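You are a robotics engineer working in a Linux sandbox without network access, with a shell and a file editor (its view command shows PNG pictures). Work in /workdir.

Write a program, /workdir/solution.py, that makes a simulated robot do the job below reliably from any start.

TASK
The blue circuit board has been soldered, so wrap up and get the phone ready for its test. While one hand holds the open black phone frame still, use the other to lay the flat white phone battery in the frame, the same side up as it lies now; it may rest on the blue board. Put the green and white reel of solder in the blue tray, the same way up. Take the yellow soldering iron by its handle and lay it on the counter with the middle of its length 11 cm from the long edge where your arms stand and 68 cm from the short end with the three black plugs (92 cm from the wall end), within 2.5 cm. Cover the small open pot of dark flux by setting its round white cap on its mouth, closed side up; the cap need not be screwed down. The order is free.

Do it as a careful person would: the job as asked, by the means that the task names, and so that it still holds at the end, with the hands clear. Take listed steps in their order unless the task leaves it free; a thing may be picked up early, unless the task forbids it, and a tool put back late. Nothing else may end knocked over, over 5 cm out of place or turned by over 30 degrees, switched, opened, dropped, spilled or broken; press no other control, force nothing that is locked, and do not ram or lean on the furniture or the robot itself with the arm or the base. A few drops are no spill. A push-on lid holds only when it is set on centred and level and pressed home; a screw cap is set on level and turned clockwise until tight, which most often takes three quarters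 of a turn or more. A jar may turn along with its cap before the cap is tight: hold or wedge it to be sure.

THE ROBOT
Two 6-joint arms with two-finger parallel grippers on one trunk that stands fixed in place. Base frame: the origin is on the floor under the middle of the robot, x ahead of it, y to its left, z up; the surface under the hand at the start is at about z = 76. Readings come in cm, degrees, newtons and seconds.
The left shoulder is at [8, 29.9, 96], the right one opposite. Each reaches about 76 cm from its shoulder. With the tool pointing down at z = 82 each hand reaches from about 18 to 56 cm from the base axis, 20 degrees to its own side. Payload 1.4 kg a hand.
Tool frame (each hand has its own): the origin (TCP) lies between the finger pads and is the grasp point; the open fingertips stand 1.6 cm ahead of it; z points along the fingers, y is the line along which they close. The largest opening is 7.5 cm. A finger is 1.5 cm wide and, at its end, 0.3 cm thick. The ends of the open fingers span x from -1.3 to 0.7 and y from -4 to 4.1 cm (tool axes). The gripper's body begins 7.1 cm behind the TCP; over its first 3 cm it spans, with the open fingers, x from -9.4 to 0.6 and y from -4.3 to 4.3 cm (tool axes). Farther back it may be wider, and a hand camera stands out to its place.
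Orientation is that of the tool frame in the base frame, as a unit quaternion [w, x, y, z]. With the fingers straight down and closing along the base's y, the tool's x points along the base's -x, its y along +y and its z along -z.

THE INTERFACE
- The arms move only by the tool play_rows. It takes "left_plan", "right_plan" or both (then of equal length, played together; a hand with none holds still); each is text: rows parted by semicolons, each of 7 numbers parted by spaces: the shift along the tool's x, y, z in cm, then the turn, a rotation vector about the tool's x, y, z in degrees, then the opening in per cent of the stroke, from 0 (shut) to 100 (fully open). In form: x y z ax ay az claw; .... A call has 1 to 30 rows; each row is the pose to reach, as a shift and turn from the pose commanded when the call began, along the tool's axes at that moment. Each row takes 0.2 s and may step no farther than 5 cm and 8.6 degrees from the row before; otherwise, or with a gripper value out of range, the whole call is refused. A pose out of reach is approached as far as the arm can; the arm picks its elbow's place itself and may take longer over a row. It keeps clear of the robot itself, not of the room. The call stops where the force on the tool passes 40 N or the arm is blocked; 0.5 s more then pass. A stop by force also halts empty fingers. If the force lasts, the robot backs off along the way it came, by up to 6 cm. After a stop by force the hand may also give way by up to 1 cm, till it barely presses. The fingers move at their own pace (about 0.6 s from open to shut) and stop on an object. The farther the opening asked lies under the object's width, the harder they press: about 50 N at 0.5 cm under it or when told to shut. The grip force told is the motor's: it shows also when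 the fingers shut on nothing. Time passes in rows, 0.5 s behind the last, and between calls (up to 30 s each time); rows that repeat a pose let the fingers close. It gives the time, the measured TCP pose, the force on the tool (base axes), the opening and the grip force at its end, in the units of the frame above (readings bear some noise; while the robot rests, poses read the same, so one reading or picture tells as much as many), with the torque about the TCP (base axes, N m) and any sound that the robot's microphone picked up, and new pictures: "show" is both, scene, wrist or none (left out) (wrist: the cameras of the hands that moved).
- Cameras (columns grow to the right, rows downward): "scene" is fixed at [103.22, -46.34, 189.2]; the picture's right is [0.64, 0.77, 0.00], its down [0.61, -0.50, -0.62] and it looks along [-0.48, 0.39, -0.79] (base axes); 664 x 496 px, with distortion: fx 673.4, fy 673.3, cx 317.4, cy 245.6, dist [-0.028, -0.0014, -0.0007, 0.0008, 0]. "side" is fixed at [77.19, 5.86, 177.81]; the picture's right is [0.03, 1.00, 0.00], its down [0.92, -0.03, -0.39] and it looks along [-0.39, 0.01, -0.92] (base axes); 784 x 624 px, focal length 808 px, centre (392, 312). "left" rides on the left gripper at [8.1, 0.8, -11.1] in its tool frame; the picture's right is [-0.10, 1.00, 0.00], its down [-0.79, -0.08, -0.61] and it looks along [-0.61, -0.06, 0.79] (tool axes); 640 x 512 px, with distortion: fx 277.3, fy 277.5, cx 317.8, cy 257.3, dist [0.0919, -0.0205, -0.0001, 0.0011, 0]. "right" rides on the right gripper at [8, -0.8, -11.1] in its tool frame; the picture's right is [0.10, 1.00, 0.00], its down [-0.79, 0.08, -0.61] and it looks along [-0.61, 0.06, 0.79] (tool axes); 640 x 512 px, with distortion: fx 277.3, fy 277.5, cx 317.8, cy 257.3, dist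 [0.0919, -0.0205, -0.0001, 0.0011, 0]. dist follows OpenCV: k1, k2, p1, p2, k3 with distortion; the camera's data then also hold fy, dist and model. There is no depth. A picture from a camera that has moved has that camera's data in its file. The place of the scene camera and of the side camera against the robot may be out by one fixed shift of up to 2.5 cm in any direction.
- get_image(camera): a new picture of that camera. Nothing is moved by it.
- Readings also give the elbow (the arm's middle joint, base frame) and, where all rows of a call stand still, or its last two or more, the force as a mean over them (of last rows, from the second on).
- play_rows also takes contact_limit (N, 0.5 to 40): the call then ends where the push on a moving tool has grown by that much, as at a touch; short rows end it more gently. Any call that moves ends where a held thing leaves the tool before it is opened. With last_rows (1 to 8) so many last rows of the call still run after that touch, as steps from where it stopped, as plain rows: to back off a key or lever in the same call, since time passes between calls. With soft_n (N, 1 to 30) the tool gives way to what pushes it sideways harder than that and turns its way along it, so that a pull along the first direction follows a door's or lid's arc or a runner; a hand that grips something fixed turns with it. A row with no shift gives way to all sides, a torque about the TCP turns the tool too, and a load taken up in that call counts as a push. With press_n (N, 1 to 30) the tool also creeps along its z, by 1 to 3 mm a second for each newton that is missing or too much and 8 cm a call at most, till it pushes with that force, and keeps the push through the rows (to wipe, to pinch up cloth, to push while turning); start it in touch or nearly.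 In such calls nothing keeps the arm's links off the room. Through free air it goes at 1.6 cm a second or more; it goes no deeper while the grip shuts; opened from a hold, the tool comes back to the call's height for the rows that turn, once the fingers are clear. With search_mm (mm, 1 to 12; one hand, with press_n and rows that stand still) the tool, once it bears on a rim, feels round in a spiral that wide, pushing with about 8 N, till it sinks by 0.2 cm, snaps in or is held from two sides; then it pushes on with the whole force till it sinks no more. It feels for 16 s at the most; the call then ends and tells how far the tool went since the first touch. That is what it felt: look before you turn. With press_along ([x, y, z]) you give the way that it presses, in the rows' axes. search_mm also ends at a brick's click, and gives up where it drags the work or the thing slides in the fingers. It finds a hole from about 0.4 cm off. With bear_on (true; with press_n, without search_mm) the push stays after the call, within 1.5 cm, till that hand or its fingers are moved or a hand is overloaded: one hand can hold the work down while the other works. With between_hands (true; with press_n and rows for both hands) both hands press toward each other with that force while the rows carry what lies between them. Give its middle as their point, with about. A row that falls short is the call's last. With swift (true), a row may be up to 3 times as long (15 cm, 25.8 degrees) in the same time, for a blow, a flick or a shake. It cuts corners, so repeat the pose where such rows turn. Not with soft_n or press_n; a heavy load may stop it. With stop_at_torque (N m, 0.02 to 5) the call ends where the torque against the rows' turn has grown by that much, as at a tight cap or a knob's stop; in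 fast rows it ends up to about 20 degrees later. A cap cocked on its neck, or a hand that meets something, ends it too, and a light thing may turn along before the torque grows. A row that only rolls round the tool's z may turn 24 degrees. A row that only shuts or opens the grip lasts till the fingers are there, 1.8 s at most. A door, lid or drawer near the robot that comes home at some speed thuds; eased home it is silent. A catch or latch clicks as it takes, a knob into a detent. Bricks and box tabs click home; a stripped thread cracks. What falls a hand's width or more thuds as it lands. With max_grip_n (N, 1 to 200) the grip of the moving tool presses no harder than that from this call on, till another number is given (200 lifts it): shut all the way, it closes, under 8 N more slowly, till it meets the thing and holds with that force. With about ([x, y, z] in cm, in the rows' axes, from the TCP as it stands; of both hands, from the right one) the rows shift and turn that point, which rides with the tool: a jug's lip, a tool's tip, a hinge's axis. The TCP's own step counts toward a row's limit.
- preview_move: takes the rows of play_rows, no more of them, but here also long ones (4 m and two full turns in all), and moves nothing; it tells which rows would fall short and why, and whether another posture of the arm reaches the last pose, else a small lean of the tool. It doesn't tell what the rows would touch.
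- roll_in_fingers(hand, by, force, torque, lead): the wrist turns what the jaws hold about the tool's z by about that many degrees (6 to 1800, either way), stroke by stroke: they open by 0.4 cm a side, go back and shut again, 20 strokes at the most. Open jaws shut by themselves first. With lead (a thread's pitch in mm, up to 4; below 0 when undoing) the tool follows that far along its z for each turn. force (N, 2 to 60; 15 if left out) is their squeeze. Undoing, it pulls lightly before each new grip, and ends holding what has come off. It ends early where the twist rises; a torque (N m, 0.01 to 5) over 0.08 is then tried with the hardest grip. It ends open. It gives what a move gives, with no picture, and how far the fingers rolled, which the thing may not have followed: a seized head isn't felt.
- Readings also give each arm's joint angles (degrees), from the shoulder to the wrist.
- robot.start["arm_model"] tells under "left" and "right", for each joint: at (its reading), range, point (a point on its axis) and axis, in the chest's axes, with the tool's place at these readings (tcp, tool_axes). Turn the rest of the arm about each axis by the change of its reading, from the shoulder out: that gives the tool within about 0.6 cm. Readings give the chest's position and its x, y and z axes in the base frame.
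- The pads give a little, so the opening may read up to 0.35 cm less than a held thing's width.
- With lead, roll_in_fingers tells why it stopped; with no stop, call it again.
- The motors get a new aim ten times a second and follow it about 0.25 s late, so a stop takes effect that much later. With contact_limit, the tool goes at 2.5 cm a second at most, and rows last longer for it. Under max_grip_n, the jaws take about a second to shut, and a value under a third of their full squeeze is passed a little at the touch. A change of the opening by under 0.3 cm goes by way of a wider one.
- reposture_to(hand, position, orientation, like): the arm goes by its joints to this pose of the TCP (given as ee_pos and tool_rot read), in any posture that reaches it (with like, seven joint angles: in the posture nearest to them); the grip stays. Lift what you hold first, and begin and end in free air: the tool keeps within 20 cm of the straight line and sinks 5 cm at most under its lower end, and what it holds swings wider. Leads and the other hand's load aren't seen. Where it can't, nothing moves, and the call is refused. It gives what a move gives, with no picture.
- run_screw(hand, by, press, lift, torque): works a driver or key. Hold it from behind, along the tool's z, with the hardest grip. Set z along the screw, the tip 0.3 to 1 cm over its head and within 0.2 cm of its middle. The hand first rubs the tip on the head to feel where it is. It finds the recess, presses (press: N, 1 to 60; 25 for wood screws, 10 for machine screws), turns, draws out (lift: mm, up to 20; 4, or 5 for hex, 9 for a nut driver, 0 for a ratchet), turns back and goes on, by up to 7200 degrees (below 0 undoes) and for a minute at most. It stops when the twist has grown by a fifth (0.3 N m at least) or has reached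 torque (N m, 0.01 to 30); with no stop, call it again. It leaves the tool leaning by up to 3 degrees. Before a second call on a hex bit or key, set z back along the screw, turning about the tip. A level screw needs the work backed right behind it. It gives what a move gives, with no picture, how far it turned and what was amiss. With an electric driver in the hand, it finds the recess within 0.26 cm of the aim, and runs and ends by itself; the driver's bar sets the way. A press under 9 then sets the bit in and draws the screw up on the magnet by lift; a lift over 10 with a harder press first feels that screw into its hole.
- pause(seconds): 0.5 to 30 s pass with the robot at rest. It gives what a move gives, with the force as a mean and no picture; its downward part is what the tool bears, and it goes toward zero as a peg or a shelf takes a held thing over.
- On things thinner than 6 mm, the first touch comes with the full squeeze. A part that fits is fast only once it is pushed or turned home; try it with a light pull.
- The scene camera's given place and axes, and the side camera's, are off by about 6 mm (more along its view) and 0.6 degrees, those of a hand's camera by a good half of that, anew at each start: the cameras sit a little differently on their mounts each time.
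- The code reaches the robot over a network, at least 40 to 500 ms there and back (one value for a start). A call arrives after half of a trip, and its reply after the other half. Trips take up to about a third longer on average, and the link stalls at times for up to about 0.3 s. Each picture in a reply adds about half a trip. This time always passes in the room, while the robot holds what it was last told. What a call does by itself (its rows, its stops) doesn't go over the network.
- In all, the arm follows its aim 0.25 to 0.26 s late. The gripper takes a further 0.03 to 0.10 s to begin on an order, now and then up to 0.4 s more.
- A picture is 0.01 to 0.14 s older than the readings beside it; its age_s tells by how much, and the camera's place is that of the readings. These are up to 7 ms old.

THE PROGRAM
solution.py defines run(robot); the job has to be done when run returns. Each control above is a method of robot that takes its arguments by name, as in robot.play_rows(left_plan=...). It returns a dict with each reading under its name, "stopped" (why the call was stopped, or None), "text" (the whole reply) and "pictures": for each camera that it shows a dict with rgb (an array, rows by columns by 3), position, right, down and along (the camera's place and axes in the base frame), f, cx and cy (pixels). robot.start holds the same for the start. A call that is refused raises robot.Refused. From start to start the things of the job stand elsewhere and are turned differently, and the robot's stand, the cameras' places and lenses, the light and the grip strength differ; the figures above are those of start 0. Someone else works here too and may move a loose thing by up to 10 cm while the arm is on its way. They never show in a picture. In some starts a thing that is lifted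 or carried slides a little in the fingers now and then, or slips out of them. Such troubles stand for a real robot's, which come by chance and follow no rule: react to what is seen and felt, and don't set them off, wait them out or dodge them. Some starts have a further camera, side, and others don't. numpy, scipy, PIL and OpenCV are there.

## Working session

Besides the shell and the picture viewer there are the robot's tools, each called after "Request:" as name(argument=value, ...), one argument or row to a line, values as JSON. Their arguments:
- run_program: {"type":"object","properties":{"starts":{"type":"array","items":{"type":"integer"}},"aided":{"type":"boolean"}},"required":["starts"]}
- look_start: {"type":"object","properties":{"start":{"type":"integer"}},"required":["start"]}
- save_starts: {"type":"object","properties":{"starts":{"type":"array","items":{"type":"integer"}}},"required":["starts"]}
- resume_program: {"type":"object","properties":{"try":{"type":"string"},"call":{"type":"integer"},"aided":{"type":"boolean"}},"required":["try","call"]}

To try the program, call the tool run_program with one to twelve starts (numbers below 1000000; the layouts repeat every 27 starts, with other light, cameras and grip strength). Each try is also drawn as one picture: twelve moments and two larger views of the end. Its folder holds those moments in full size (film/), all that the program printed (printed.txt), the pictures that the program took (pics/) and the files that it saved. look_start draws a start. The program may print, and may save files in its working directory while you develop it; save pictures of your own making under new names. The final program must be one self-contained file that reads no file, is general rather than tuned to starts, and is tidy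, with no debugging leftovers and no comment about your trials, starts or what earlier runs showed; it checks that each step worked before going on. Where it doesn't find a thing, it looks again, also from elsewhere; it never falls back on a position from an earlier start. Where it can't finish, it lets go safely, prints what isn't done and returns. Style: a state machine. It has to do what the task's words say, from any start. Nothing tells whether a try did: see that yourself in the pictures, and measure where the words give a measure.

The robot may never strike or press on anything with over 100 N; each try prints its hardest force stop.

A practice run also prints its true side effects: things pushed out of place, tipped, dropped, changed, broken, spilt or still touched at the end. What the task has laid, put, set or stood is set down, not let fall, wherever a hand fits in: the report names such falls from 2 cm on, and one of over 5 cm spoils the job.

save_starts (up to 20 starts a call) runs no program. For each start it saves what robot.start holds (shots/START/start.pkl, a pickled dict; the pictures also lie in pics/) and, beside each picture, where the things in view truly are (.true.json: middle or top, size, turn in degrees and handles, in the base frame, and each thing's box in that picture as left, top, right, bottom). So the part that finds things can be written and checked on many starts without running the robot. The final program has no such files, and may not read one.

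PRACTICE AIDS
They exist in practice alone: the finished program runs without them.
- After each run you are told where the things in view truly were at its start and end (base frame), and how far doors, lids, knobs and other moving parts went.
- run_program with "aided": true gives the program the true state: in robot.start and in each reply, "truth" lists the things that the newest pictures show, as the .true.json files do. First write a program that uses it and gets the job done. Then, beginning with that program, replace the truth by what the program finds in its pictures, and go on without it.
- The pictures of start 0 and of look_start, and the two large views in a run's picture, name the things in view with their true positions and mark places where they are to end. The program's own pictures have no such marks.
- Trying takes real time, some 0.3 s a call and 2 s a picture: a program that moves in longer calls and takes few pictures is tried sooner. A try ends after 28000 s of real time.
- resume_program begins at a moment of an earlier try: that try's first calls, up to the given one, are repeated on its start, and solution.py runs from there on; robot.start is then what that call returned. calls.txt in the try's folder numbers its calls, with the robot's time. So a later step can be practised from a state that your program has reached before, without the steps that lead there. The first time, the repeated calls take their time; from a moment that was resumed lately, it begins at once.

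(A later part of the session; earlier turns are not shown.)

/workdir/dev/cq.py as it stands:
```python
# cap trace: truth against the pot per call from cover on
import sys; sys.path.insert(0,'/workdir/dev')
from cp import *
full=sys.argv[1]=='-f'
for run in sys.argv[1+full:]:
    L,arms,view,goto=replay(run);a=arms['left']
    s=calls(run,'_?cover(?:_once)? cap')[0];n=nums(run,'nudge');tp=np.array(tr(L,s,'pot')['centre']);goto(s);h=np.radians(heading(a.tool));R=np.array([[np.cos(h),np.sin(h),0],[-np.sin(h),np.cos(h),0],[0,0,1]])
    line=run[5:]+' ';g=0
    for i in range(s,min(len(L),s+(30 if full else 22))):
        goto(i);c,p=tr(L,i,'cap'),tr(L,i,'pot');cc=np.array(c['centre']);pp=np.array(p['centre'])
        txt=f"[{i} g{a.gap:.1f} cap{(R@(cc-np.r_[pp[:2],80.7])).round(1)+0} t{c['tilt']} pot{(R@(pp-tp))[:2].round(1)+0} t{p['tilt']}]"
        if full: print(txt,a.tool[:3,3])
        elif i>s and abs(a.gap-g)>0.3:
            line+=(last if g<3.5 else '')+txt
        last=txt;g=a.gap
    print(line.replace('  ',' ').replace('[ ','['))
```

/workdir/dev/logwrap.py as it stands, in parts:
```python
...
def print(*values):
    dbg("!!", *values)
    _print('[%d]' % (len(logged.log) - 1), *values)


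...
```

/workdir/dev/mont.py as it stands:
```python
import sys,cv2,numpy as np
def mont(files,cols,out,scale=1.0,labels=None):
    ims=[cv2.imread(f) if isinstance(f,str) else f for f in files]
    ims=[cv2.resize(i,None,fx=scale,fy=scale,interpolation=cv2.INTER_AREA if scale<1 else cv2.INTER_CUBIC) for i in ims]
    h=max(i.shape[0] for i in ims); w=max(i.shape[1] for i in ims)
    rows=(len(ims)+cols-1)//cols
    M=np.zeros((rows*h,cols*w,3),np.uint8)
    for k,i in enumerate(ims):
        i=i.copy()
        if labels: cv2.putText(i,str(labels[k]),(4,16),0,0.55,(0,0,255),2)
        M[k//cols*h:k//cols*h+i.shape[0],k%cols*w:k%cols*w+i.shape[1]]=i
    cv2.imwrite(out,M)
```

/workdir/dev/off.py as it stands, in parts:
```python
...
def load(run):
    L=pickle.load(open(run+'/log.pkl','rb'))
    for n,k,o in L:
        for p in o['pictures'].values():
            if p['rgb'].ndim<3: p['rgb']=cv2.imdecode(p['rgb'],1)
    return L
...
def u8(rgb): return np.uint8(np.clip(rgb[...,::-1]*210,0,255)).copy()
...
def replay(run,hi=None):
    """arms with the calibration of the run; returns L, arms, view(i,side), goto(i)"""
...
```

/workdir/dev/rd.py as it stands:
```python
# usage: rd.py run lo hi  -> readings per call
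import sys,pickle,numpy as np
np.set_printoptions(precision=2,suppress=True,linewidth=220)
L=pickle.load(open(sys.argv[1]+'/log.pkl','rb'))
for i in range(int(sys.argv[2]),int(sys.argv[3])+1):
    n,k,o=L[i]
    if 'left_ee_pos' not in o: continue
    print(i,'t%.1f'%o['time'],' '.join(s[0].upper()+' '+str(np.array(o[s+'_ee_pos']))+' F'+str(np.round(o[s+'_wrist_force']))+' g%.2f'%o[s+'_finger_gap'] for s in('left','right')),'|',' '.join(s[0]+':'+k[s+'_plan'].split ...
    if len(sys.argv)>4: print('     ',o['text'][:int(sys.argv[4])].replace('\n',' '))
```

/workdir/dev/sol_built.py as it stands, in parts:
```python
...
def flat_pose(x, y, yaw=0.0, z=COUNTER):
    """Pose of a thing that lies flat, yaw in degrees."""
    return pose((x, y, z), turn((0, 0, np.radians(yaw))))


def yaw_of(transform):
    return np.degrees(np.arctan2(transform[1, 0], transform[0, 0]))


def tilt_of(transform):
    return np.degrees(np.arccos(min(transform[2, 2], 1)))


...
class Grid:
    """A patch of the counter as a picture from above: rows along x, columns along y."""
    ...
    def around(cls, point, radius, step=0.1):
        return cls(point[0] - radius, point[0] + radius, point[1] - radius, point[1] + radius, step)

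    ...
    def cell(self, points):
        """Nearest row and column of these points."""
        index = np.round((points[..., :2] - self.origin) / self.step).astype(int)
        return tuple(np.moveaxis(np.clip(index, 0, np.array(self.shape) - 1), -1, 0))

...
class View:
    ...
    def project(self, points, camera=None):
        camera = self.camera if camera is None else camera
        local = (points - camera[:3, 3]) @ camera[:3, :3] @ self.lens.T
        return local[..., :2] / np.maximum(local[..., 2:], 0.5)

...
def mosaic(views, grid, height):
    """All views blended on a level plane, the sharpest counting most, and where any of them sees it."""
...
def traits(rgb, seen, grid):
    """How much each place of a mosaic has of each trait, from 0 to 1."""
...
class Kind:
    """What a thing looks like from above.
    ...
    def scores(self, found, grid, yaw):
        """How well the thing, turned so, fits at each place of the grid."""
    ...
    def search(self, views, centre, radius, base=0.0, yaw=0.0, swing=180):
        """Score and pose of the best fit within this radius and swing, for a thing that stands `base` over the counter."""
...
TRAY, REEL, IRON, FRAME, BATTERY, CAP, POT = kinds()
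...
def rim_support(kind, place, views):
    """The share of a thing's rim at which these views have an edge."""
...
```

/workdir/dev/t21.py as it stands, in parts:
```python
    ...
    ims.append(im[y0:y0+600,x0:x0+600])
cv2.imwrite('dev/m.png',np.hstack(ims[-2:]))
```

```bash
cd /workdir && python3 dev/cq.py -f runs/019_start34 | head -18; python3 dev/rd.py runs/019_start34 213 228 | cut -c1-260; python3 dev/cq.py -f runs/019_start29 | head -18; python3 dev/rd.py runs/019_start29 213 224 | cut -c1-260;  grep -v "rise" runs/019_start29/trace.txt | awk -F'[][]' '$2>=207 && $2<230'
```

```text
[213 g3.4 cap[0.  0.1 4.2] t1 pot[0. 0.] t0] [55.37 37.13 86.15]
[214 g3.4 cap[0.  0.2 3.3] t0 pot[0. 0.] t0] [55.35 37.19 85.31]
[215 g3.4 cap[0.1 0.2 2.7] t0 pot[0. 0.] t0] [55.32 37.12 84.63]
[216 g3.4 cap[-0.1  0.3  1.4] t1 pot[0. 0.] t0] [55.17 37.08 83.38]
[217 g3.4 cap[0.  0.1 1.1] t0 pot[0. 0.] t0] [55.24 37.12 83.04]
[218 g3.4 cap[0.  0.1 1. ] t0 pot[0. 0.] t0] [55.35 37.12 83.01]
[219 g3.4 cap[0.  0.1 0.7] t0 pot[0. 0.] t0] [55.27 37.06 82.64]
[220 g3.4 cap[-0.1  0.2  0.5] t0 pot[0. 0.] t0] [55.19 37.09 82.42]
[221 g4.0 cap[-0.1  0.3  0.2] t13 pot[0. 0.] t0] [55.19 37.1  82.4 ]
[222 g5.9 cap[-0.1  0.3  0.2] t13 pot[0. 0.] t0] [55.18 37.1  82.39]
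[223 g5.9 cap[-0.1  0.3  0.2] t13 pot[0. 0.] t0] [55.09 37.01 81.63]
[224 g3.5 cap[0. 0. 0.] t0 pot[-0.1  0. ] t0] [55.09 36.92 81.63]
[225 g3.5 cap[0. 0. 0.] t0 pot[-0.2  0.1] t0] [54.95 36.87 81.71]
[226 g3.5 cap[0.  0.  0.2] t0 pot[-0.3  0.1] t0] [54.92 36.88 81.94]
[227 g3.5 cap[ 0.  -0.1  0.7] t0 pot[-0.3  0.1] t0] [54.92 36.87 82.41]
[228 g3.5 cap[0.  0.  4.2] t0 pot[0. 0.] t0] [55.21 36.89 85.94]
[229 g3.5 cap[0.  0.  4.2] t0 pot[0. 0.] t0] [55.2  36.97 85.93]
[230 g7.5 cap[ 2.3  0.  -2.6] t82 pot[ 3.4 -1.1] t82] [52.4  42.47 90.3 ]
213 t326.1 L [54.8  36.83 85.85] F[-6.  1.  0.] g3.41 R [ 35.73 -34.73  97.45] F[-2. -0.  0.] g7.49 | l:0.000 0.000 0.000 0.000 0.000 0.000 0.000
214 t327.6 L [54.77 36.89 85.02] F[-5.  0.  1.] g3.41 R [ 35.74 -34.73  97.45] F[-1. -0. -0.] g7.49 | l:0.550 0.083 0.827 -0.637 0.673 0.281 0.000
215 t328.5 L [54.78 36.88 84.35] F[ 1. -0.  2.] g3.41 R [ 35.74 -34.73  97.45] F[-1. -0. -0.] g7.49 | l:0.545 0.022 0.838 0.076 0.232 0.021 0.000
216 t329.4 L [54.63 36.84 83.11] F[ 0. -0.  1.] g3.41 R [ 35.74 -34.73  97.45] F[-1.  0. -1.] g7.49 | l:0.514 0.052 0.855 0.047 0.296 0.043 0.000
217 t330.2 L [54.68 37.03 82.76] F[ 5. -0.  1.] g3.41 R [ 35.74 -34.73  97.45] F[-1.  1.  0.] g7.49 | l:0.106 0.029 0.284 0.308 -0.203 -0.039 0.000
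218 t331.1 L [54.8  36.95 82.73] F[ 0. -0.  2.] g3.41 R [ 35.74 -34.73  97.45] F[-2.  0. -1.] g7.49 | l:0.151 0.034 0.258 -0.018 0.146 0.019 0.000
219 t332.0 L [54.71 36.97 82.37] F[-1. -0.  3.] g3.41 R [ 35.74 -34.73  97.45] F[-1.  0.  0.] g7.49 | l:0.202 0.064 0.229 -0.020 0.291 0.098 0.000
220 t332.9 L [54.63 37.   82.15] F[-0. -1.  3.] g3.41 R [ 35.74 -34.73  97.45] F[-1. -1. -1.] g7.49 | l:0.150 0.074 0.260 -0.052 0.078 -0.196 0.000
221 t334.3 L [54.63 37.01 82.13] F[-0. -0.  2.] g4.02 R [ 35.74 -34.73  97.45] F[-1.  0.  0.] g7.49 | l: 0.000 0.000 0.000 0.000 0.000 0.000 52.667
222 t335.8 L [54.62 37.01 82.12] F[-0. -1.  1.] g5.92 R [ 35.77 -34.71  97.44] F[-1.  1. -0.] g7.49 | l: 0.000 0.000 0.000 0.000 0.000 0.000 78.000
223 t336.7 L [54.51 36.68 81.35] F[-8.  0.  1.] g5.92 R [ 35.77 -34.71  97.44] F[-2. -0. -0.] g7.49 | l:0.093 -0.629 0.282 0.037 0.155 -0.242 78.000
224 t338.3 L [54.5  36.62 81.36] F[-6.  0. -0.] g3.45 R [ 35.78 -34.73  97.45] F[0. 0. 1.] g7.49 | l: 0.000 0.000 0.000 0.000 0.000 0.000 46.000
225 t339.2 L [54.36 36.57 81.44] F[-3.  0. -2.] g3.45 R [ 35.78 -34.72  97.45] F[ 0. -1. -1.] g7.49 | l:-0.268 0.000 -0.535 0.001 0.000 -0.001 46.000
226 t340.0 L [54.32 36.67 81.67] F[ 6.  1. -1.] g3.45 R [ 35.78 -34.72  97.45] F[0. 0. 1.] g7.49 | l:-0.394 -0.025 -0.470 0.109 -0.456 -0.057 46.000
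227 t340.9 L [54.32 36.66 82.14] F[-2. -1. -4.] g3.45 R [ 35.77 -34.72  97.45] F[-1. -0. -1.] g7.49 | l:-0.408 -0.051 -0.462 0.194 -0.560 -0.208 46.000
228 t342.2 L [54.62 36.67 85.65] F[ 4.  1. -2.] g3.45 R [ 35.77 -34.72  97.45] F[0. 1. 0.] g7.49 | l: -1.729 -0.033 -3.134 0.065 -0.456 -0.147 46.000
[210 g3.4 cap[0.  0.  4.1] t1 pot[0. 0.] t0] [57.66 28.7  86.08]
[211 g3.4 cap[-0.1  0.   3.1] t0 pot[0. 0.] t0] [57.62 28.77 85.11]
[212 g3.4 cap[0.2 0.  2.7] t1 pot[0. 0.] t0] [57.81 28.79 84.65]
[213 g3.4 cap[-0.1  0.   1.5] t0 pot[0. 0.] t0] [57.53 28.77 83.45]
[214 g3.4 cap[-0.1  0.   1.2] t0 pot[0. 0.] t0] [57.57 28.7  83.2 ]
[215 g3.4 cap[-0.2  0.   0.9] t0 pot[0. 0.] t0] [57.45 28.72 82.87]
[216 g3.4 cap[-0.2  0.   0.7] t0 pot[0. 0.] t0] [57.47 28.71 82.67]
[217 g4.0 cap[-0.1 -0.1  0.2] t13 pot[0. 0.] t0] [57.5  28.7  82.61]
[218 g5.8 cap[-0.1 -0.1  0.2] t13 pot[0. 0.] t0] [57.52 28.71 82.59]
[219 g5.8 cap[-0.1 -0.1  0.2] t13 pot[0. 0.] t0] [57.32 28.68 82.19]
[220 g4.5 cap[0. 0. 0.] t0 pot[0. 0.] t0] [57.32 28.64 82.09]
[221 g3.5 cap[0. 0. 0.] t0 pot[-0.1 -0.1] t0] [57.23 28.72 82.1 ]
[222 g3.5 cap[0.  0.  0.1] t1 pot[-0.4 -0.2] t1] [56.94 28.69 82.21]
[223 g3.5 cap[0.  0.  0.7] t0 pot[ 0.  -0.1] t0] [57.3  28.63 82.82]
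[224 g3.5 cap[0.  0.  3.9] t1 pot[ 0.1 -0.1] t1] [57.38 28.62 86.  ]
[225 g3.5 cap[0.  0.  3.9] t1 pot[ 0.1 -0.1] t1] [57.39 28.62 86.01]
[226 g7.5 cap[0. 0. 0.] t0 pot[-0.3 -0.1] t0] [54.31 34.26 90.76]
[227 g7.5 cap[0. 0. 0.] t0 pot[-0.3 -0.1] t0] [54.31 34.28 90.78]
213 t348.6 L [56.66 28.47 83.02] F[-1.  0.  2.] g3.37 R [ 34.84 -34.98  97.18] F[ 2.  0. -1.] g7.50 | l:0.621 -0.019 0.794 0.286 0.372 -0.082 0.000
214 t349.7 L [56.7  28.41 82.77] F[ 5. -1.  1.] g3.37 R [ 34.84 -34.98  97.19] F[1. 0. 1.] g7.50 | l:0.148 0.026 0.261 0.059 -0.242 -0.045 0.000
215 t350.6 L [56.58 28.43 82.44] F[ 4. -1.  1.] g3.37 R [ 34.84 -34.97  97.19] F[ 1.  0. -0.] g7.50 | l:0.177 0.056 0.244 0.005 -0.087 -0.041 0.000
216 t351.6 L [56.59 28.41 82.24] F[-1.  0.  2.] g3.37 R [ 34.84 -34.98  97.19] F[ 2. -0.  0.] g7.50 | l:0.114 0.060 0.276 0.005 -0.087 -0.041 0.000
217 t353.2 L [56.62 28.43 82.18] F[ 1. -0.  2.] g3.95 R [ 34.84 -34.98  97.19] F[ 1. -0.  0.] g7.50 | l: 0.000 0.000 0.000 0.000 0.000 0.000 52.667
218 t354.8 L [56.64 28.44 82.16] F[-0. -0.  2.] g5.85 R [ 34.84 -34.98  97.19] F[ 2. -0. -0.] g7.50 | l: 0.000 0.000 0.000 0.000 0.000 0.000 78.000
219 t355.7 L [56.43 28.17 81.76] F[1. 1. 2.] g5.85 R [ 34.84 -34.98  97.19] F[2. 0. 0.] g7.50 | l:0.138 -0.568 0.273 0.043 0.225 -0.098 78.000
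220 t357.4 L [56.38 28.22 81.65] F[ 3. -0. -1.] g4.49 R [ 34.85 -34.94  97.18] F[-0. -1. -0.] g7.50 | l: 0.000 0.000 0.000 0.000 0.000 0.000 46.000
221 t358.4 L [56.29 28.21 81.66] F[-1.  1. -2.] g3.46 R [ 34.85 -34.95  97.18] F[-0. -1.  1.] g7.50 | l:-0.275 -0.011 -0.531 -0.000 -0.004 -0.000 46.000
222 t359.3 L [56.   28.18 81.78] F[ 1.  1. -3.] g3.46 R [ 34.85 -34.95  97.18] F[0. 0. 0.] g7.50 | l:-0.363 -0.069 -0.484 0.025 -0.250 0.109 46.000
223 t360.3 L [56.37 28.18 82.38] F[-0.  1. -2.] g3.46 R [ 34.85 -34.95  97.18] F[ 1. -0.  0.] g7.50 | l:-0.601 0.024 -0.360 -0.056 -1.052 0.151 46.000
224 t361.5 L [56.47 28.11 85.55] F[-2.  1. -4.] g3.46 R [ 34.85 -34.95  97.18] F[-0.  0. -1.] g7.50 | l: -1.457 -0.054 -2.818 -0.143 -0.246 0.072 46.000
[208] carry cap
[210]    here 0.55 0.55
[210]    confirm pot 0.55 [0.03 0.12] 0
[210] cover cap
[211]       lower [ 0.11 -0.03  2.97] lag 0.00 ang 0.42
[212]       lower [ 0.3  -0.02  2.51] lag 0.54 ang 0.79
[213]       lower [ 0.02 -0.04  1.3 ] lag 0.00 ang 0.41
[214]       lower [ 0.06 -0.1   1.06] lag 0.00 ang 0.15
[215]       lower [-0.06 -0.08  0.72] lag 0.00 ang 0.15
[216]       lower [-0.05 -0.1   0.53] lag 0.00 ang 0.18
[216]    height 0.53 [-0.22  0.07 -0.48]
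[217] nudge cap
[219]       lower [-0.08  0.54  0.05] lag 0.00 ang 0.23
[219]    nudge [ 0.13  0.02 -0.12]
[220] !! nudge: a move was stopped: stopped in row 3 (left hand): the held thing left the tool; the commanded pose is now the measured one
[220] recover cap
[224] choose cap
[225] locate cap
[229]    find pot 0.00 [57.54 31.07 75.91] -0.00
[229]    find lid 0.95 [57.61 28.58 80.54] 2.17 [ 0.03 -0.02]
[229]    find pot 0.01 [55.26 29.77 76.01] -0.00
[229]    find lid 0.93 [57.6  28.59 80.54] 2.69 [ 0.04 -0.02]
[229] choose cap
[229] review cap
[229] choose cap
```

```bash
cd /workdir && grep  "lower" runs/019_start34/trace.txt | awk -F'[][]' '$2>=213 && $2<230'; cat dev/cp.py; python3 dev/cq.py runs/019_start* runs/016_start*
```

```text
[214]       lower [0.15 0.04 3.3 ] lag 0.00 ang 0.41
[215]       lower [ 0.12 -0.04  2.61] lag 0.00 ang 0.51
[216]       lower [-0.02 -0.08  1.36] lag 0.00 ang 0.62
[217]       lower [ 0.05 -0.04  1.02] lag 0.00 ang 0.25
[218]       lower [ 0.16 -0.03  0.99] lag 0.27 ang 0.51
[219]       lower [ 0.08 -0.1   0.63] lag 0.00 ang 0.36
[220]       lower [ 0.   -0.07  0.41] lag 0.00 ang 0.29
[223]       lower [-0.44  0.44 -0.39] lag 0.00 ang 1.02
# cap: true offsets against the believed ones
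import sys; sys.path.insert(0,'/workdir/dev')
from off import *
N={'blue parts tray':'tray','solder reel':'reel','yellow soldering iron':'iron','phone frame':'frame','white phone battery':'battery','white flux pot cap':'cap','small flux pot':'pot'}
def tr(L,i,nm):
    for j in range(i,-1,-1):
        for t in L[j][2].get('truth') or []:
            if N.get(t['name'])==nm and 'centre' in t and t['size'][2]>0.3: return t
def calls(run,pat): return [int(m[1]) for l in open(run+'/trace.txt') for m in [re.match(r'\[(\d+)\] +'+pat,l)] if m]
def nums(run,pat):
    return [(int(m[1]),np.array(re.findall(r'-?\d+\.?\d*',m[2]),float)) for l in open(run+'/trace.txt') for m in [re.match(r'\[(\d+)\] +'+pat+'(.*)',l)] if m]
if __name__=='__main__':
  for run in sys.argv[1:]:
    L,arms,view,goto=replay(run);a=arms['left']
    g=calls(run,'grasp cap')[0];l=calls(run,'lift cap')[0];s=calls(run,'set_down cap')[0];e=[c for c in calls(run,'locate cap') if c>s][0]
    cap=[v for c,v in nums(run,'find cap') if c<=g][-1][1:4];pot=[v for c,v in nums(run,'find pot') if c<=g][-1][1:4]
    tc=np.array(tr(L,g,'cap')['centre']);tp=np.array(tr(L,g,'pot')['centre'])
    goto(l);h1=a.tool;tc1=np.array(tr(L,l,'cap')['centre'])
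    print(run,'seen-true cap',(cap-tc)[:2],'pot',(pot-tp)[:2],'cap moved by grip',(tc1-tc)[:2],'hand-cap',apply(h1,GRIP_POINT)[:2]-cap[:2],'conf',nums(run,'confirm cap')[0][1][:3],nums(run,'confirm pot')[0][1][:3])
    ih=np.linalg.inv(h1)@np.r_[cap[:2],76.5,1];ih[1]=0
    for i in range(s,e-4):
        goto(i);c,p=tr(L,i,'cap'),tr(L,i,'pot');b=(a.tool@ih)[:3]
        if c['centre'][2]<81.8 or i==s: print('   ',i,'believed',(b-np.r_[pot[:2],80.7]).round(2),'true',np.array(c['centre'])-np.r_[tp[:2],80.7],'pot',(np.array(p['centre'])-tp)[:2],'tilt',c['tilt'],p['tilt'],'gap',a.gap)
019_start27 [218 g3.4 cap[-0.1 0.1 0.6] t0 pot[0. 0.] t0][219 g4.0 cap[0. 0. 0.] t0 pot[-0.1 0.1] t0][220 g5.9 cap[0. 0. 0.] t0 pot[-0.1 0.1] t0][222 g3.5 cap[0. 0. 0.] t0 pot[-0.2 -0.1] t0][222 g3.5 cap[0. 0. 0.] t0 pot[-0.2 -0.1] t0][223 g4.7 cap[0. 0. 0.] t0 pot[-0.2 -0.1] t0][229 g7.5 cap[0. 0. 0.] t0 pot[-0.2 -0.1] t0]
019_start28 [248 g3.4 cap[0. 0. 0.2] t0 pot[-0.1 0.2] t0][249 g3.9 cap[0. 0. 0.] t0 pot[0. 0.1] t0][250 g5.8 cap[0. 0. 0.] t0 pot[0. 0.1] t0][252 g3.5 cap[0. 0. 0.] t0 pot[0. 0.1] t0][252 g3.5 cap[0. 0. 0.] t0 pot[0. 0.1] t0][253 g4.6 cap[0. 0. 0.] t0 pot[0. 0.1] t0][257 g7.5 cap[0. 0. 0.] t0 pot[0. 0.1] t0]
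019_start29 [216 g3.4 cap[-0.2 0.  0.7] t0 pot[0. 0.] t0][217 g4.0 cap[-0.1 -0.1 0.2] t13 pot[0. 0.] t0][218 g5.8 cap[-0.1 -0.1 0.2] t13 pot[0. 0.] t0][220 g4.5 cap[0. 0. 0.] t0 pot[0. 0.] t0][221 g3.5 cap[0. 0. 0.] t0 pot[-0.1 -0.1] t0][225 g3.5 cap[0. 0. 3.9] t1 pot[0.1 -0.1] t1][226 g7.5 cap[0. 0. 0.] t0 pot[-0.3 -0.1] t0]
019_start30 [220 g3.4 cap[0. 0. 0.4] t0 pot[0. 0.] t0][221 g3.9 cap[0. 0. 0.] t0 pot[0. 0.] t0][222 g5.8 cap[0. 0. 0.] t0 pot[0. 0.] t0][225 g4.5 cap[0. 0. 0.] t0 pot[0. -0.4] t0][226 g5.7 cap[0. 0. 0.] t0 pot[0. -0.4] t0][232 g7.5 cap[0. 0. 0.] t0 pot[0. -0.4] t0]
019_start31 [222 g3.4 cap[0.1 0.2 0.6] t0 pot[0. 0.] t0][223 g4.0 cap[0.2 0.2 0.2] t14 pot[0. 0.] t0][224 g5.8 cap[0.2 0.2 0.2] t14 pot[0. 0.] t0][227 g4.6 cap[0. 0. 0.] t0 pot[0. -0.2] t0][228 g5.8 cap[0. 0. 0.] t0 pot[0. -0.2] t0][234 g7.5 cap[0. 0. 0.] t0 pot[0. -0.2] t0]
019_start32 [220 g3.4 cap[0.4 0.1 0.5] t1 pot[0. 0.] t0][221 g4.0 cap[0.4 0. 0.3] t11 pot[0. 0.] t0][222 g5.8 cap[0.4 0. 0.3] t11 pot[0. 0.] t0][224 g3.5 cap[0. 0. 0.] t0 pot[0. -0.2] t0][225 g4.7 cap[0. 0. 0.] t0 pot[0. -0.2] t0][230 g7.5 cap[0. 0. 0.] t0 pot[0. -0.2] t0]
019_start33 [217 g3.4 cap[0.1 0. 0.5] t0 pot[0. 0.] t0][218 g4.0 cap[0. 0. 0.] t0 pot[0.1 0. ] t0][219 g5.9 cap[0. 0. 0.] t0 pot[0.1 0. ] t0][221 g3.5 cap[0. 0. 0.] t0 pot[0.1 -0.4] t0][221 g3.5 cap[0. 0. 0.] t0 pot[0.1 -0.4] t0][222 g4.7 cap[0. 0. 0.] t0 pot[0.1 -0.4] t0][228 g7.5 cap[0. 0. 0.] t0 pot[0.1 -0.4] t0]
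019_start34 [220 g3.4 cap[-0.1 0.2 0.5] t0 pot[0. 0.] t0][221 g4.0 cap[-0.1 0.3 0.2] t13 pot[0. 0.] t0][222 g5.9 cap[-0.1 0.3 0.2] t13 pot[0. 0.] t0][224 g3.5 cap[0. 0. 0.] t0 pot[-0.1 0. ] t0][229 g3.5 cap[0. 0. 4.2] t0 pot[0. 0.] t0][230 g7.5 cap[2.3 0. -2.6] t82 pot[3.4 -1.1] t82]
019_start35 [257 g3.4 cap[-0.2 0.1 0.6] t0 pot[0. 0.] t0][258 g3.9 cap[-0.2 0.2 0.2] t14 pot[0. 0.] t0][259 g5.8 cap[-0.2 0.2 0.2] t14 pot[0. 0.] t0][261 g3.4 cap[0. 0. 0.1] t3 pot[0. -0.1] t0][261 g3.4 cap[0. 0. 0.1] t3 pot[0. -0.1] t0][262 g4.6 cap[0. 0. 0.] t0 pot[0. -0.1] t0][267 g7.5 cap[0. 0. 0.] t0 pot[0. -0.1] t0]
019_start36 [220 g3.4 cap[0.1 0. 0.5] t0 pot[0. 0.] t0][221 g4.0 cap[0.1 0.2 0.2] t12 pot[0. 0.] t0][222 g5.9 cap[0.1 0.2 0.2] t12 pot[0. 0.] t0][224 g3.6 cap[0. 0. 0.] t0 pot[0.1 -0.3] t0][225 g4.8 cap[0. 0. 0.] t0 pot[0.1 -0.3] t0][231 g7.5 cap[0. 0. 0.] t0 pot[0.1 -0.3] t0]
019_start37 [224 g3.4 cap[0.2 0.2 0.5] t1 pot[0.2 0. ] t0][225 g4.0 cap[0.1 0.3 0.2] t14 pot[0.3 0. ] t0][226 g5.9 cap[0.1 0.3 0.2] t14 pot[0.3 0. ] t0][227 g3.5 cap[0.1 0.3 0.2] t13 pot[0.3 0. ] t0][227 g3.5 cap[0.1 0.3 0.2] t13 pot[0.3 0. ] t0][228 g4.7 cap[0.1 0.3 0.2] t13 pot[0.3 0. ] t0][234 g7.5 cap[0.1 0.3 0.2] t13 pot[0.3 0. ] t0]
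019_start38 [260 g3.4 cap[0.4 0.1 0.5] t0 pot[0.1 0. ] t0][261 g3.9 cap[0.5 0.1 0.2] t22 pot[0.1 0. ] t0][262 g5.8 cap[0.5 0.1 0.2] t22 pot[0.1 0. ] t0][265 g3.7 cap[0. 0. 0.] t0 pot[0.2 -0.4] t0][266 g4.9 cap[0. 0. 0.] t0 pot[0.2 -0.4] t0][272 g7.5 cap[0. 0. 0.] t0 pot[0.2 -0.4] t0]
016_start16 [227 g3.4 cap[0. 0.1 0.7] t0 pot[0. 0.] t0][228 g4.0 cap[0. 0. 0.] t0 pot[0. 0.] t0][229 g5.9 cap[0. 0. 0.] t0 pot[0. 0.] t0][232 g4.1 cap[0. 0. 0.] t0 pot[0. -0.5] t0][233 g5.3 cap[0. 0. 0.] t0 pot[0. -0.5] t0][239 g7.5 cap[0. 0. 0.] t0 pot[0. -0.5] t0]
016_start18 [271 g3.4 cap[0.2 0.3 0.5] t0 pot[0. 0.] t0][272 g4.0 cap[0.3 0.4 0.2] t22 pot[0. 0.] t0][273 g5.9 cap[0.3 0.4 0.2] t22 pot[0. 0.] t0][274 g3.4 cap[0. 0. 0.] t0 pot[0.2 0.1] t0][274 g3.4 cap[0. 0. 0.] t0 pot[0.2 0.1] t0][275 g4.7 cap[0. 0. 0.] t0 pot[0.2 0.1] t0][280 g7.5 cap[0. 0. 0.] t0 pot[0.2 0.1] t0]
016_start19 [225 g3.4 cap[-0.1 0.3 0.7] t0 pot[0. 0.] t0][226 g4.0 cap[-0.1 0.3 0.2] t12 pot[0. 0.] t0][227 g5.9 cap[-0.1 0.3 0.2] t12 pot[0. 0.] t0][229 g3.8 cap[0. 0. 0.] t0 pot[0. -0.1] t0][230 g5.0 cap[0. 0. 0.] t0 pot[0. -0.1] t0][235 g7.5 cap[0. 0. 0.] t0 pot[0. -0.1] t0]
016_start21 [284 g3.4 cap[-0.1 0.  0.7] t0 pot[0. 0.] t0][285 g4.0 cap[0. 0. 0.] t0 pot[-0.1 0. ] t0][286 g5.9 cap[0. 0. 0.] t0 pot[-0.1 0. ] t0][288 g3.5 cap[0. 0. 0.] t0 pot[-0.1 -0.4] t0][288 g3.5 cap[0. 0. 0.] t0 pot[-0.1 -0.4] t0][289 g4.7 cap[0. 0. 0.] t0 pot[-0.1 -0.4] t0][294 g7.5 cap[0. 0. 0.] t0 pot[-0.1 -0.4] t0]
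016_start22 [223 g3.4 cap[-0.2 0.1 0.6] t0 pot[0. 0.] t0][224 g3.9 cap[-0.3 0.1 0.3] t11 pot[0. 0.] t0][225 g5.8 cap[-0.3 0.1 0.3] t11 pot[0. 0.] t0][227 g3.5 cap[0. 0. 0.1] t2 pot[0. -0.1] t2][227 g3.5 cap[0. 0. 0.1] t2 pot[0. -0.1] t2][228 g4.7 cap[0. 0. 0.] t0 pot[0. 0.] t0][233 g7.5 cap[0. 0. 0.] t0 pot[0. 0.] t0]
016_start23 [223 g3.4 cap[-0.2 0.1 0.5] t0 pot[0. 0.] t0][224 g4.0 cap[0. 0. 0.] t0 pot[0. 0.] t0][225 g5.9 cap[0. 0. 0.] t0 pot[0. 0.] t0][226 g3.5 cap[0. 0. 0.] t0 pot[0. 0.1] t0][226 g3.5 cap[0. 0. 0.] t0 pot[0. 0.1] t0][227 g4.7 cap[0. 0. 0.] t0 pot[0. 0.1] t0][233 g7.5 cap[0. 0. 0.] t0 pot[0. 0.1] t0]
016_start24 [229 g3.4 cap[0.1 0.1 0.5] t0 pot[0.2 0. ] t0][230 g4.0 cap[0. 0. 0.] t0 pot[0.3 0. ] t0][231 g5.9 cap[0. 0. 0.] t0 pot[0.3 0. ] t0][232 g3.5 cap[0. 0. 0.] t0 pot[0.3 0. ] t0][233 g4.7 cap[0. 0. 0.] t0 pot[0.3 0. ] t0][239 g7.5 cap[0. 0. 0.] t0 pot[0.3 0. ] t0]
016_start25 [229 g3.4 cap[0.1 0.1 0.5] t0 pot[0. 0.] t0][230 g3.9 cap[0.2 0.2 0.2] t13 pot[0. 0.] t0][231 g5.8 cap[0.2 0.2 0.2] t13 pot[0. 0.] t0][233 g3.4 cap[0. -0.1 0.1] t2 pot[0.1 -0.1] t2][233 g3.4 cap[0. -0.1 0.1] t2 pot[0.1 -0.1] t2][234 g4.7 cap[0. 0. 0.] t0 pot[0.1 0. ] t0][240 g7.5 cap[0. 0. 0.] t0 pot[0.1 0. ] t0]
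016_start26 [226 g3.4 cap[0. 0.1 0.5] t0 pot[0. 0.] t0][227 g4.0 cap[0. 0. 0.] t0 pot[-0.1 0.2] t0][228 g5.9 cap[0. 0. 0.] t0 pot[-0.1 0.2] t0][230 g4.3 cap[0. 0. 0.] t0 pot[-0.1 -0.3] t0][231 g5.5 cap[0. 0. 0.] t0 pot[-0.1 -0.3] t0][236 g7.5 cap[0. 0. 0.] t0 pot[-0.1 -0.3] t0]
016_start9 [266 g3.4 cap[0. 0.2 0.5] t0 pot[0.1 0. ] t0][267 g4.0 cap[0. 0.2 0.2] t12 pot[0.1 0. ] t0][268 g5.9 cap[0. 0.2 0.2] t12 pot[0.1 0. ] t0][270 g3.5 cap[0. 0. 0.] t0 pot[0.1 -0.2] t0][271 g4.7 cap[0. 0. 0.] t0 pot[0.1 -0.2] t0][277 g7.5 cap[0. 0. 0.] t0 pot[0.1 -0.2] t0]
```

```bash
cd /workdir && cat > dev/t38.py <<'E'
import sys; sys.path.insert(0,'/workdir/dev')
from off import *
L,arms,view,goto=replay('runs/019_start38')
V=[view(i) for i in (124,126)]
P=flat_pose(54.65,27.11,13.21,76.0)
s,Q=BATTERY.search(V,P[:2,3],1,0,yaw_of(P),10);print(s,Q[:3,3],yaw_of(Q),tilt_of(Q),rim_support(BATTERY,Q,V))
g=Grid.around(P[:2,3],12,0.048)
rgb,seen=mosaic(V,g,0.55);F=traits(rgb,seen,g)
for sg in BATTERY.signs:
    k=Kind('b',BATTERY.body,.55,.55,180,.12,.15,[sg]);print(sg[0],k.scores(F,g,yaw_of(Q))[g.cell(Q[:3,3])])
ims=[]
for v in V:
    im=u8(v.rgb);im=cv2.resize(im,None,fx=2,fy=2,interpolation=cv2.INTER_CUBIC)
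    c=v.project(P[:3,3])*2;x0=int(np.clip(c[0]-250,0,im.shape[1]-500));y0=int(np.clip(c[1]-250,0,im.shape[0]-500))
    ims.append(im[y0:y0+500,x0:x0+500])
ims+=[u8(rgb),u8(np.dstack([F['white'],F['print'],F['print']]))]
cv2.imwrite('dev/m.png',np.vstack([np.hstack(ims[:2]),np.hstack(ims[2:])]))
E
python3 dev/t38.py
```

```text
0.08891672343015672 [54.52 27.22 76.32] 13.326142749862907 0.7816157608405537 0.6636363636363637
darker outside 0.16785239
white 0.99608034
print 0.21532728
```

View /workdir/dev/m.png

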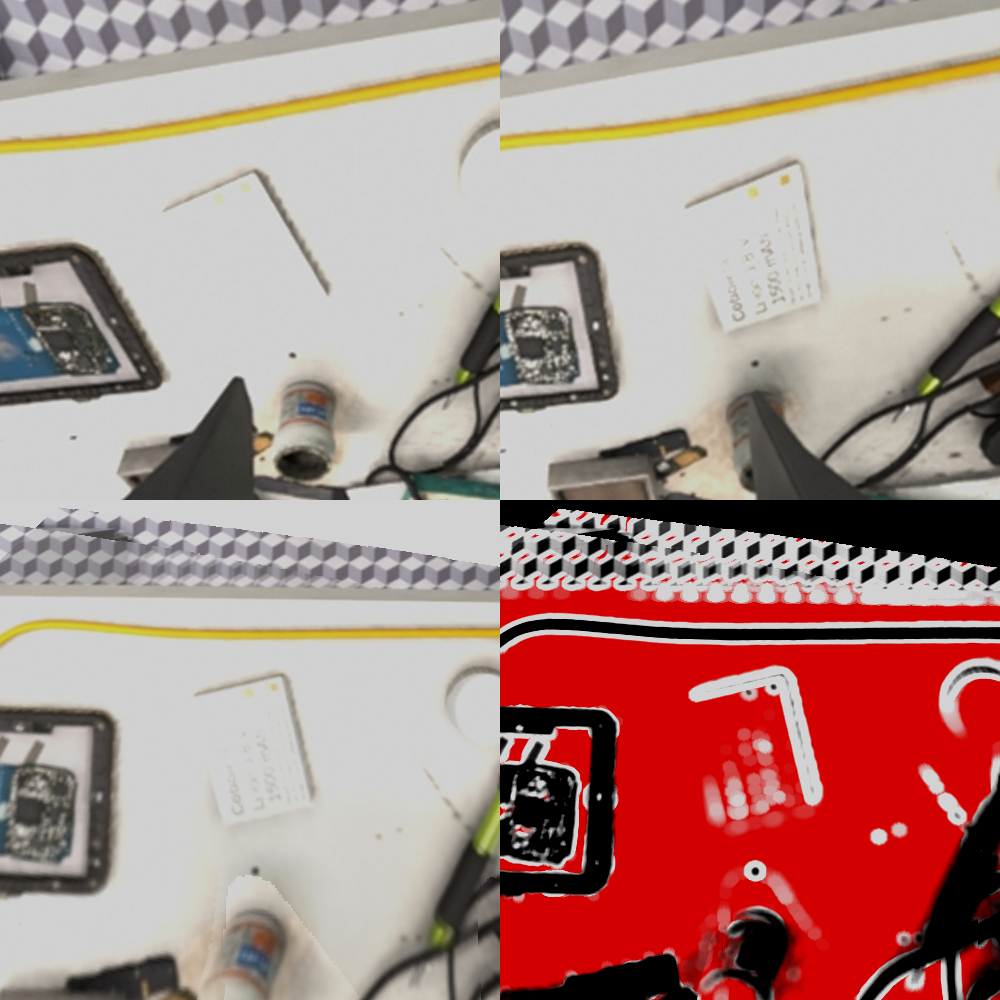

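```bash
cd /workdir && cat > dev/sc.py <<'E'
# scores at survey and first locate, and saturation share
import sys,re,pickle,cv2,numpy as np
for run in sys.argv[1:]:
    tr=open(run+'/trace.txt').read();out=run[5:].ljust(12)
    for k in 'iron tray reel frame battery pot cap'.split():
        s=re.findall(r'find %s ([\d.]+)'%k,tr);c=re.findall(r'confirm %s ([\d.]+)'%k,tr)
        out+=' %s %s %s %s|'%(k[:3],s[0][1:],s[1][1:] if len(s)>1 else ' - ',c[0][1:] if c else ' - ')
    L=pickle.load(open(run+'/log.pkl','rb'))
    for side in('left','right'):
        ims=[cv2.imdecode(o['pictures'][side]['rgb'],1) for n,k,o in L[1:19] if side in o['pictures']]
        out+=' %.2f'%np.mean([(im.min(2)>=246).mean() for im in ims])
    print(out)
E
python3 dev/sc.py runs/015* runs/016* runs/019*
```

```text
015_start0   iro .93 .93 .89| tra .86 .88  - | ree .66 .75 .74| fra .37 .41 .31| bat .62 .58 .51| pot .71 .78 .77| cap .78 .83 .18| 0.05 0.00
015_start1   iro .92 .94 .89| tra .88 .86  - | ree .61 .82 .78| fra .36 .39 .26| bat .64 .58 .59| pot .69 .78 .56| cap .85 .78 .73| 0.00 0.00
015_start13  iro .92 .93 .88| tra .87 .86  - | ree .55 .67 .79| fra .35 .41 .34| bat .62 .59 .33| pot .64 .63 .56| cap .77 .81 .80| 0.00 0.00
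015_start15  iro .92 .93 .89| tra .87 .89  - | ree .54 .82 .71| fra .38 .34 .37| bat .61 .49 .18| pot .63 .53 .45| cap .86 .78 .73| 0.00 0.00
015_start16  iro .92 .94 .89| tra .86 .83  - | ree .60 .81 .79| fra .36 .38 .33| bat .60 .35 .16| pot .78 .75 .52| cap .83 .57 .26| 0.00 0.00
015_start17  iro .94 .93 .89| tra .83 .83  - | ree .49 .61 .74| fra .36 .42 .26| bat .68 .56 .50| pot .51 .63 .49| cap .85 .76 .75| 0.00 0.00
015_start2   iro .93 .93 .89| tra .88 .87  - | ree .49 .74 .75| fra .37 .39 .33| bat .62 .37 .16| pot .78 .84 .60| cap .79 .76 .69| 0.00 0.00
015_start5   iro .94 .94 .90| tra .84 .84  - | ree .67 .80 .79| fra .37 .35 .24| bat .65 .52 .23| pot .60 .73 .61| cap .85 .85 .80| 0.00 0.00
015_start6   iro .93 .94 .90| tra .89 .86  - | ree .52 .75 .76| fra .36 .40 .35| bat .61 .56 .24| pot .62 .65 .60| cap .85 .64 .33| 0.00 0.00
015_start7   iro .93 .94 .89| tra .86 .88  - | ree .72 .82 .76| fra .28 .32 .31| bat .37 .39 .29| pot .68 .83 .79| cap .76 .72 .16| 0.02 0.00
015_start8   iro .92 .92 .89| tra .79 .78  - | ree .67 .60 .71| fra .34 .38 .21| bat .58 .43 .24| pot .69 .72 .74| cap .81 .66 .31| 0.00 0.00
015_start9   iro .92 .94 .89| tra .88 .88  - | ree .59 .81 .75| fra .37 .34 .30| bat .62 .49 .24| pot .60 .47 .57| cap .85 .65 .81| 0.00 0.00
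016_start16  iro .92 .94 .89| tra .88 .87  - | ree .80 .84 .81| fra .36 .40 .30| bat .62 .33 .16| pot .77 .71 .60| cap .82 .81 .85| 0.00 0.00
016_start18  iro .92 .93 .87| tra .84 .79  - | ree .78 .79 .00| fra .36 .28 .27| bat .57 .38 .38| pot .79 .56 .73| cap .77 .57 .24| 0.00 0.00
016_start19  iro .93 .93 .89| tra .89 .90  - | ree .71 .82 .73| fra .34 .36 .38| bat .59 .40 .13| pot .66 .82 .40| cap .70 .80 .65| 0.00 0.00
016_start21  iro .92 .93 .89| tra .87 .87  - | ree .74 .78 .00| fra .38 .39 .32| bat .64 .48 .23| pot .67 .56 .70| cap .87 .72 .83| 0.00 0.00
016_start22  iro .91 .94 .88| tra .91 .89  - | ree .75 .83 .72| fra .36 .31 .33| bat .63 .44 .16| pot .76 .78 .40| cap .84 .79 .81| 0.00 0.00
016_start23  iro .92 .93 .87| tra .88 .89  - | ree .79 .78 .81| fra .38 .39 .33| bat .60 .56 .22| pot .53 .58 .39| cap .85 .85 .78| 0.00 0.00
016_start24  iro .92 .93 .89| tra .86 .86  - | ree .76 .82 .79| fra .38 .34 .33| bat .65 .49 .41| pot .65 .59 .57| cap .85 .72 .66| 0.00 0.00
016_start25  iro .92 .94 .88| tra .92 .91  - | ree .81 .77 .83| fra .36 .33 .27| bat .58 .46 .40| pot .70 .67 .64| cap .85 .68 .25| 0.00 0.00
016_start26  iro .92 .94 .89| tra .87 .86  - | ree .77 .73 .81| fra .38 .36 .35| bat .59 .38 .40| pot .70 .76 .55| cap .85 .70 .69| 0.00 0.00
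016_start9   iro .92 .94 .89| tra .88 .87  - | ree .79 .73 .75| fra .38 .40 .32| bat .61 .49 .23| pot .54 .70 .52| cap .83 .72 .67| 0.00 0.00
019_start27  iro .94 .93 .89| tra .86 .88  - | ree .81 .83 .80| fra .35 .38 .32| bat .58 .47 .40| pot .71 .82 .84| cap .76 .82 .14| 0.00 0.00
019_start28  iro .92 .94 .89| tra .89 .86  - | ree .63 .69 .64| fra .35 .36 .37| bat .55 .53 .46| pot .73 .82 .54| cap .86 .75 .58| 0.00 0.00
019_start29  iro .93 .93 .89| tra .88 .87  - | ree .74 .70 .73| fra .38 .38 .32| bat .57 .45 .22| pot .74 .78 .55| cap .83 .85 .15| 0.01 0.00
019_start30  iro .92 .92 .85| tra .81 .76  - | ree .73 .84 .82| fra .34 .37 .19| bat .59 .47 .22| pot .76 .75 .65| cap .79 .57 .26| 0.00 0.00
019_start31  iro .92 .92 .88| tra .81 .80  - | ree .66 .70 .73| fra .34 .38 .25| bat .59 .41 .13| pot .65 .78 .73| cap .79 .55 .25| 0.00 0.00
019_start32  iro .94 .93 .90| tra .87 .88  - | ree .78 .81 .80| fra .36 .37 .33| bat .67 .48 .21| pot .60 .66 .58| cap .84 .75 .34| 0.00 0.00
019_start33  iro .92 .94 .89| tra .89 .86  - | ree .55 .78 .69| fra .36 .34 .26| bat .55 .40 .16| pot .67 .67 .49| cap .83 .71 .14| 0.00 0.00
019_start34  iro .94 .93 .89| tra .88 .89  - | ree .76 .83 .76| fra .30 .33 .34| bat .53 .45 .19| pot .52 .70 .58| cap .78 .84 .79| 0.02 0.00
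019_start35  iro .92 .92 .88| tra .79 .71  - | ree .73 .48 .48| fra .32 .27 .14| bat .54 .20 .26| pot .69 .53 .67| cap .75 .39 .34| 0.02 0.00
019_start36  iro .92 .93 .89| tra .87 .87  - | ree .79 .78 .78| fra .36 .40 .29| bat .62 .48 .31| pot .60 .68 .59| cap .83 .84 .77| 0.00 0.03
019_start37  iro .92 .91 .89| tra .84 .81  - | ree .76 .77 .75| fra .36 .37 .33| bat .59 .32 .24| pot .45 .46 .47| cap .82 .63 .19| 0.00 0.00
019_start38  iro .69 .86 .91| tra .85 .83  - | ree .69 .73 .82| fra .35 .38  - | bat .24 .17  - | pot .75 .45 .66| cap .59 .46 .30| 0.20 0.00
```

Request:
save_starts(
  starts=[100,101,102,103,104,105,106,107,108,109,110,111,112,113,114,115,116,117,118,119],
)

```text
shots/100: start.pkl, pics/000_scene.true.json, pics/000_right.true.json, pics/000_left.true.json, pics/000_side.true.json
shots/101: start.pkl, pics/000_scene.true.json, pics/000_right.true.json, pics/000_left.true.json, pics/000_side.true.json
shots/102: start.pkl, pics/000_scene.true.json, pics/000_right.true.json, pics/000_left.true.json, pics/000_side.true.json
shots/103: start.pkl, pics/000_scene.true.json, pics/000_right.true.json, pics/000_left.true.json, pics/000_side.true.json
shots/104: start.pkl, pics/000_scene.true.json, pics/000_right.true.json, pics/000_left.true.json, pics/000_side.true.json
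shots/105: start.pkl, pics/000_scene.true.json, pics/000_right.true.json, pics/000_left.true.json, pics/000_side.true.json
shots/106: start.pkl, pics/000_scene.true.json, pics/000_right.true.json, pics/000_left.true.json, pics/000_side.true.json
shots/107: start.pkl, pics/000_scene.true.json, pics/000_right.true.json, pics/000_left.true.json, pics/000_side.true.json
shots/108: start.pkl, pics/000_scene.true.json, pics/000_right.true.json, pics/000_left.true.json, pics/000_side.true.json
shots/109: start.pkl, pics/000_scene.true.json, pics/000_right.true.json, pics/000_left.true.json, pics/000_side.true.json
shots/110: start.pkl, pics/000_scene.true.json, pics/000_right.true.json, pics/000_left.true.json, pics/000_side.true.json
shots/111: start.pkl, pics/000_scene.true.json, pics/000_right.true.json, pics/000_left.true.json, pics/000_side.true.json
shots/112: start.pkl, pics/000_scene.true.json, pics/000_right.true.json, pics/000_left.true.json, pics/000_side.true.json
shots/113: start.pkl, pics/000_scene.true.json, pics/000_right.true.json, pics/000_left.true.json, pics/000_side.true.json
shots/114: start.pkl, pics/000_scene.true.json, pics/000_right.true.json, pics/000_left.true.json, pics/000_side.true.json
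shots/115: start.pkl, pics/000_scene.true.json, pics/000_right.true.json, pics/000_left.true.json, pics/000_side.true.json
shots/116: start.pkl, pics/000_scene.true.json, pics/000_right.true.json, pics/000_left.true.json, pics/000_side.true.json
shots/117: start.pkl, pics/000_scene.true.json, pics/000_right.true.json, pics/000_left.true.json, pics/000_side.true.json
shots/118: start.pkl, pics/000_scene.true.json, pics/000_right.true.json, pics/000_left.true.json, pics/000_side.true.json
shots/119: start.pkl, pics/000_scene.true.json, pics/000_right.true.json, pics/000_left.true.json, pics/000_side.true.json
```

Request:
save_starts(
  starts=[120,121,122,123,124,125,126,127,128,129,130,131,132,133,134,135,136,137,138,139],
)

```text
shots/120: start.pkl, pics/000_scene.true.json, pics/000_right.true.json, pics/000_left.true.json, pics/000_side.true.json
shots/121: start.pkl, pics/000_scene.true.json, pics/000_right.true.json, pics/000_left.true.json, pics/000_side.true.json
shots/122: start.pkl, pics/000_scene.true.json, pics/000_right.true.json, pics/000_left.true.json, pics/000_side.true.json
shots/123: start.pkl, pics/000_scene.true.json, pics/000_right.true.json, pics/000_left.true.json, pics/000_side.true.json
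shots/124: start.pkl, pics/000_scene.true.json, pics/000_right.true.json, pics/000_left.true.json, pics/000_side.true.json
shots/125: start.pkl, pics/000_scene.true.json, pics/000_right.true.json, pics/000_left.true.json, pics/000_side.true.json
shots/126: start.pkl, pics/000_scene.true.json, pics/000_right.true.json, pics/000_left.true.json, pics/000_side.true.json
shots/127: start.pkl, pics/000_scene.true.json, pics/000_right.true.json, pics/000_left.true.json, pics/000_side.true.json
shots/128: start.pkl, pics/000_scene.true.json, pics/000_right.true.json, pics/000_left.true.json, pics/000_side.true.json
shots/129: start.pkl, pics/000_scene.true.json, pics/000_right.true.json, pics/000_left.true.json, pics/000_side.true.json
shots/130: start.pkl, pics/000_scene.true.json, pics/000_right.true.json, pics/000_left.true.json, pics/000_side.true.json
shots/131: start.pkl, pics/000_scene.true.json, pics/000_right.true.json, pics/000_left.true.json, pics/000_side.true.json
shots/132: start.pkl, pics/000_scene.true.json, pics/000_right.true.json, pics/000_left.true.json, pics/000_side.true.json
shots/133: start.pkl, pics/000_scene.true.json, pics/000_right.true.json, pics/000_left.true.json, pics/000_side.true.json
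shots/134: start.pkl, pics/000_scene.true.json, pics/000_right.true.json, pics/000_left.true.json, pics/000_side.true.json
shots/135: start.pkl, pics/000_scene.true.json, pics/000_right.true.json, pics/000_left.true.json, pics/000_side.true.json
shots/136: start.pkl, pics/000_scene.true.json, pics/000_right.true.json, pics/000_left.true.json, pics/000_side.true.json
shots/137: start.pkl, pics/000_scene.true.json, pics/000_right.true.json, pics/000_left.true.json, pics/000_side.true.json
shots/138: start.pkl, pics/000_scene.true.json, pics/000_right.true.json, pics/000_left.true.json, pics/000_side.true.json
shots/139: start.pkl, pics/000_scene.true.json, pics/000_right.true.json, pics/000_left.true.json, pics/000_side.true.json
```

Request:
save_starts(
  starts=[140,141,142,143,144,145,146,147,148,149,150,151,152,153,154,155,156,157,158,38],
)

```text
shots/140: start.pkl, pics/000_scene.true.json, pics/000_right.true.json, pics/000_left.true.json, pics/000_side.true.json
shots/141: start.pkl, pics/000_scene.true.json, pics/000_right.true.json, pics/000_left.true.json, pics/000_side.true.json
shots/142: start.pkl, pics/000_scene.true.json, pics/000_right.true.json, pics/000_left.true.json, pics/000_side.true.json
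shots/143: start.pkl, pics/000_scene.true.json, pics/000_right.true.json, pics/000_left.true.json, pics/000_side.true.json
shots/144: start.pkl, pics/000_scene.true.json, pics/000_right.true.json, pics/000_left.true.json, pics/000_side.true.json
shots/145: start.pkl, pics/000_scene.true.json, pics/000_right.true.json, pics/000_left.true.json, pics/000_side.true.json
shots/146: start.pkl, pics/000_scene.true.json, pics/000_right.true.json, pics/000_left.true.json, pics/000_side.true.json
shots/147: start.pkl, pics/000_scene.true.json, pics/000_right.true.json, pics/000_left.true.json, pics/000_side.true.json
shots/148: start.pkl, pics/000_scene.true.json, pics/000_right.true.json, pics/000_left.true.json, pics/000_side.true.json
shots/149: start.pkl, pics/000_scene.true.json, pics/000_right.true.json, pics/000_left.true.json, pics/000_side.true.json
shots/150: start.pkl, pics/000_scene.true.json, pics/000_right.true.json, pics/000_left.true.json, pics/000_side.true.json
shots/151: start.pkl, pics/000_scene.true.json, pics/000_right.true.json, pics/000_left.true.json, pics/000_side.true.json
shots/152: start.pkl, pics/000_scene.true.json, pics/000_right.true.json, pics/000_left.true.json, pics/000_side.true.json
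shots/153: start.pkl, pics/000_scene.true.json, pics/000_right.true.json, pics/000_left.true.json, pics/000_side.true.json
shots/154: start.pkl, pics/000_scene.true.json, pics/000_right.true.json, pics/000_left.true.json, pics/000_side.true.json
shots/155: start.pkl, pics/000_scene.true.json, pics/000_right.true.json, pics/000_left.true.json, pics/000_side.true.json
shots/156: start.pkl, pics/000_scene.true.json, pics/000_right.true.json, pics/000_left.true.json, pics/000_side.true.json
shots/157: start.pkl, pics/000_scene.true.json, pics/000_right.true.json, pics/000_left.true.json, pics/000_side.true.json
shots/158: start.pkl, pics/000_scene.true.json, pics/000_right.true.json, pics/000_left.true.json, pics/000_side.true.json
shots/38: start.pkl, pics/000_scene.true.json, pics/000_right.true.json, pics/000_left.true.json, pics/000_side.true.json
```

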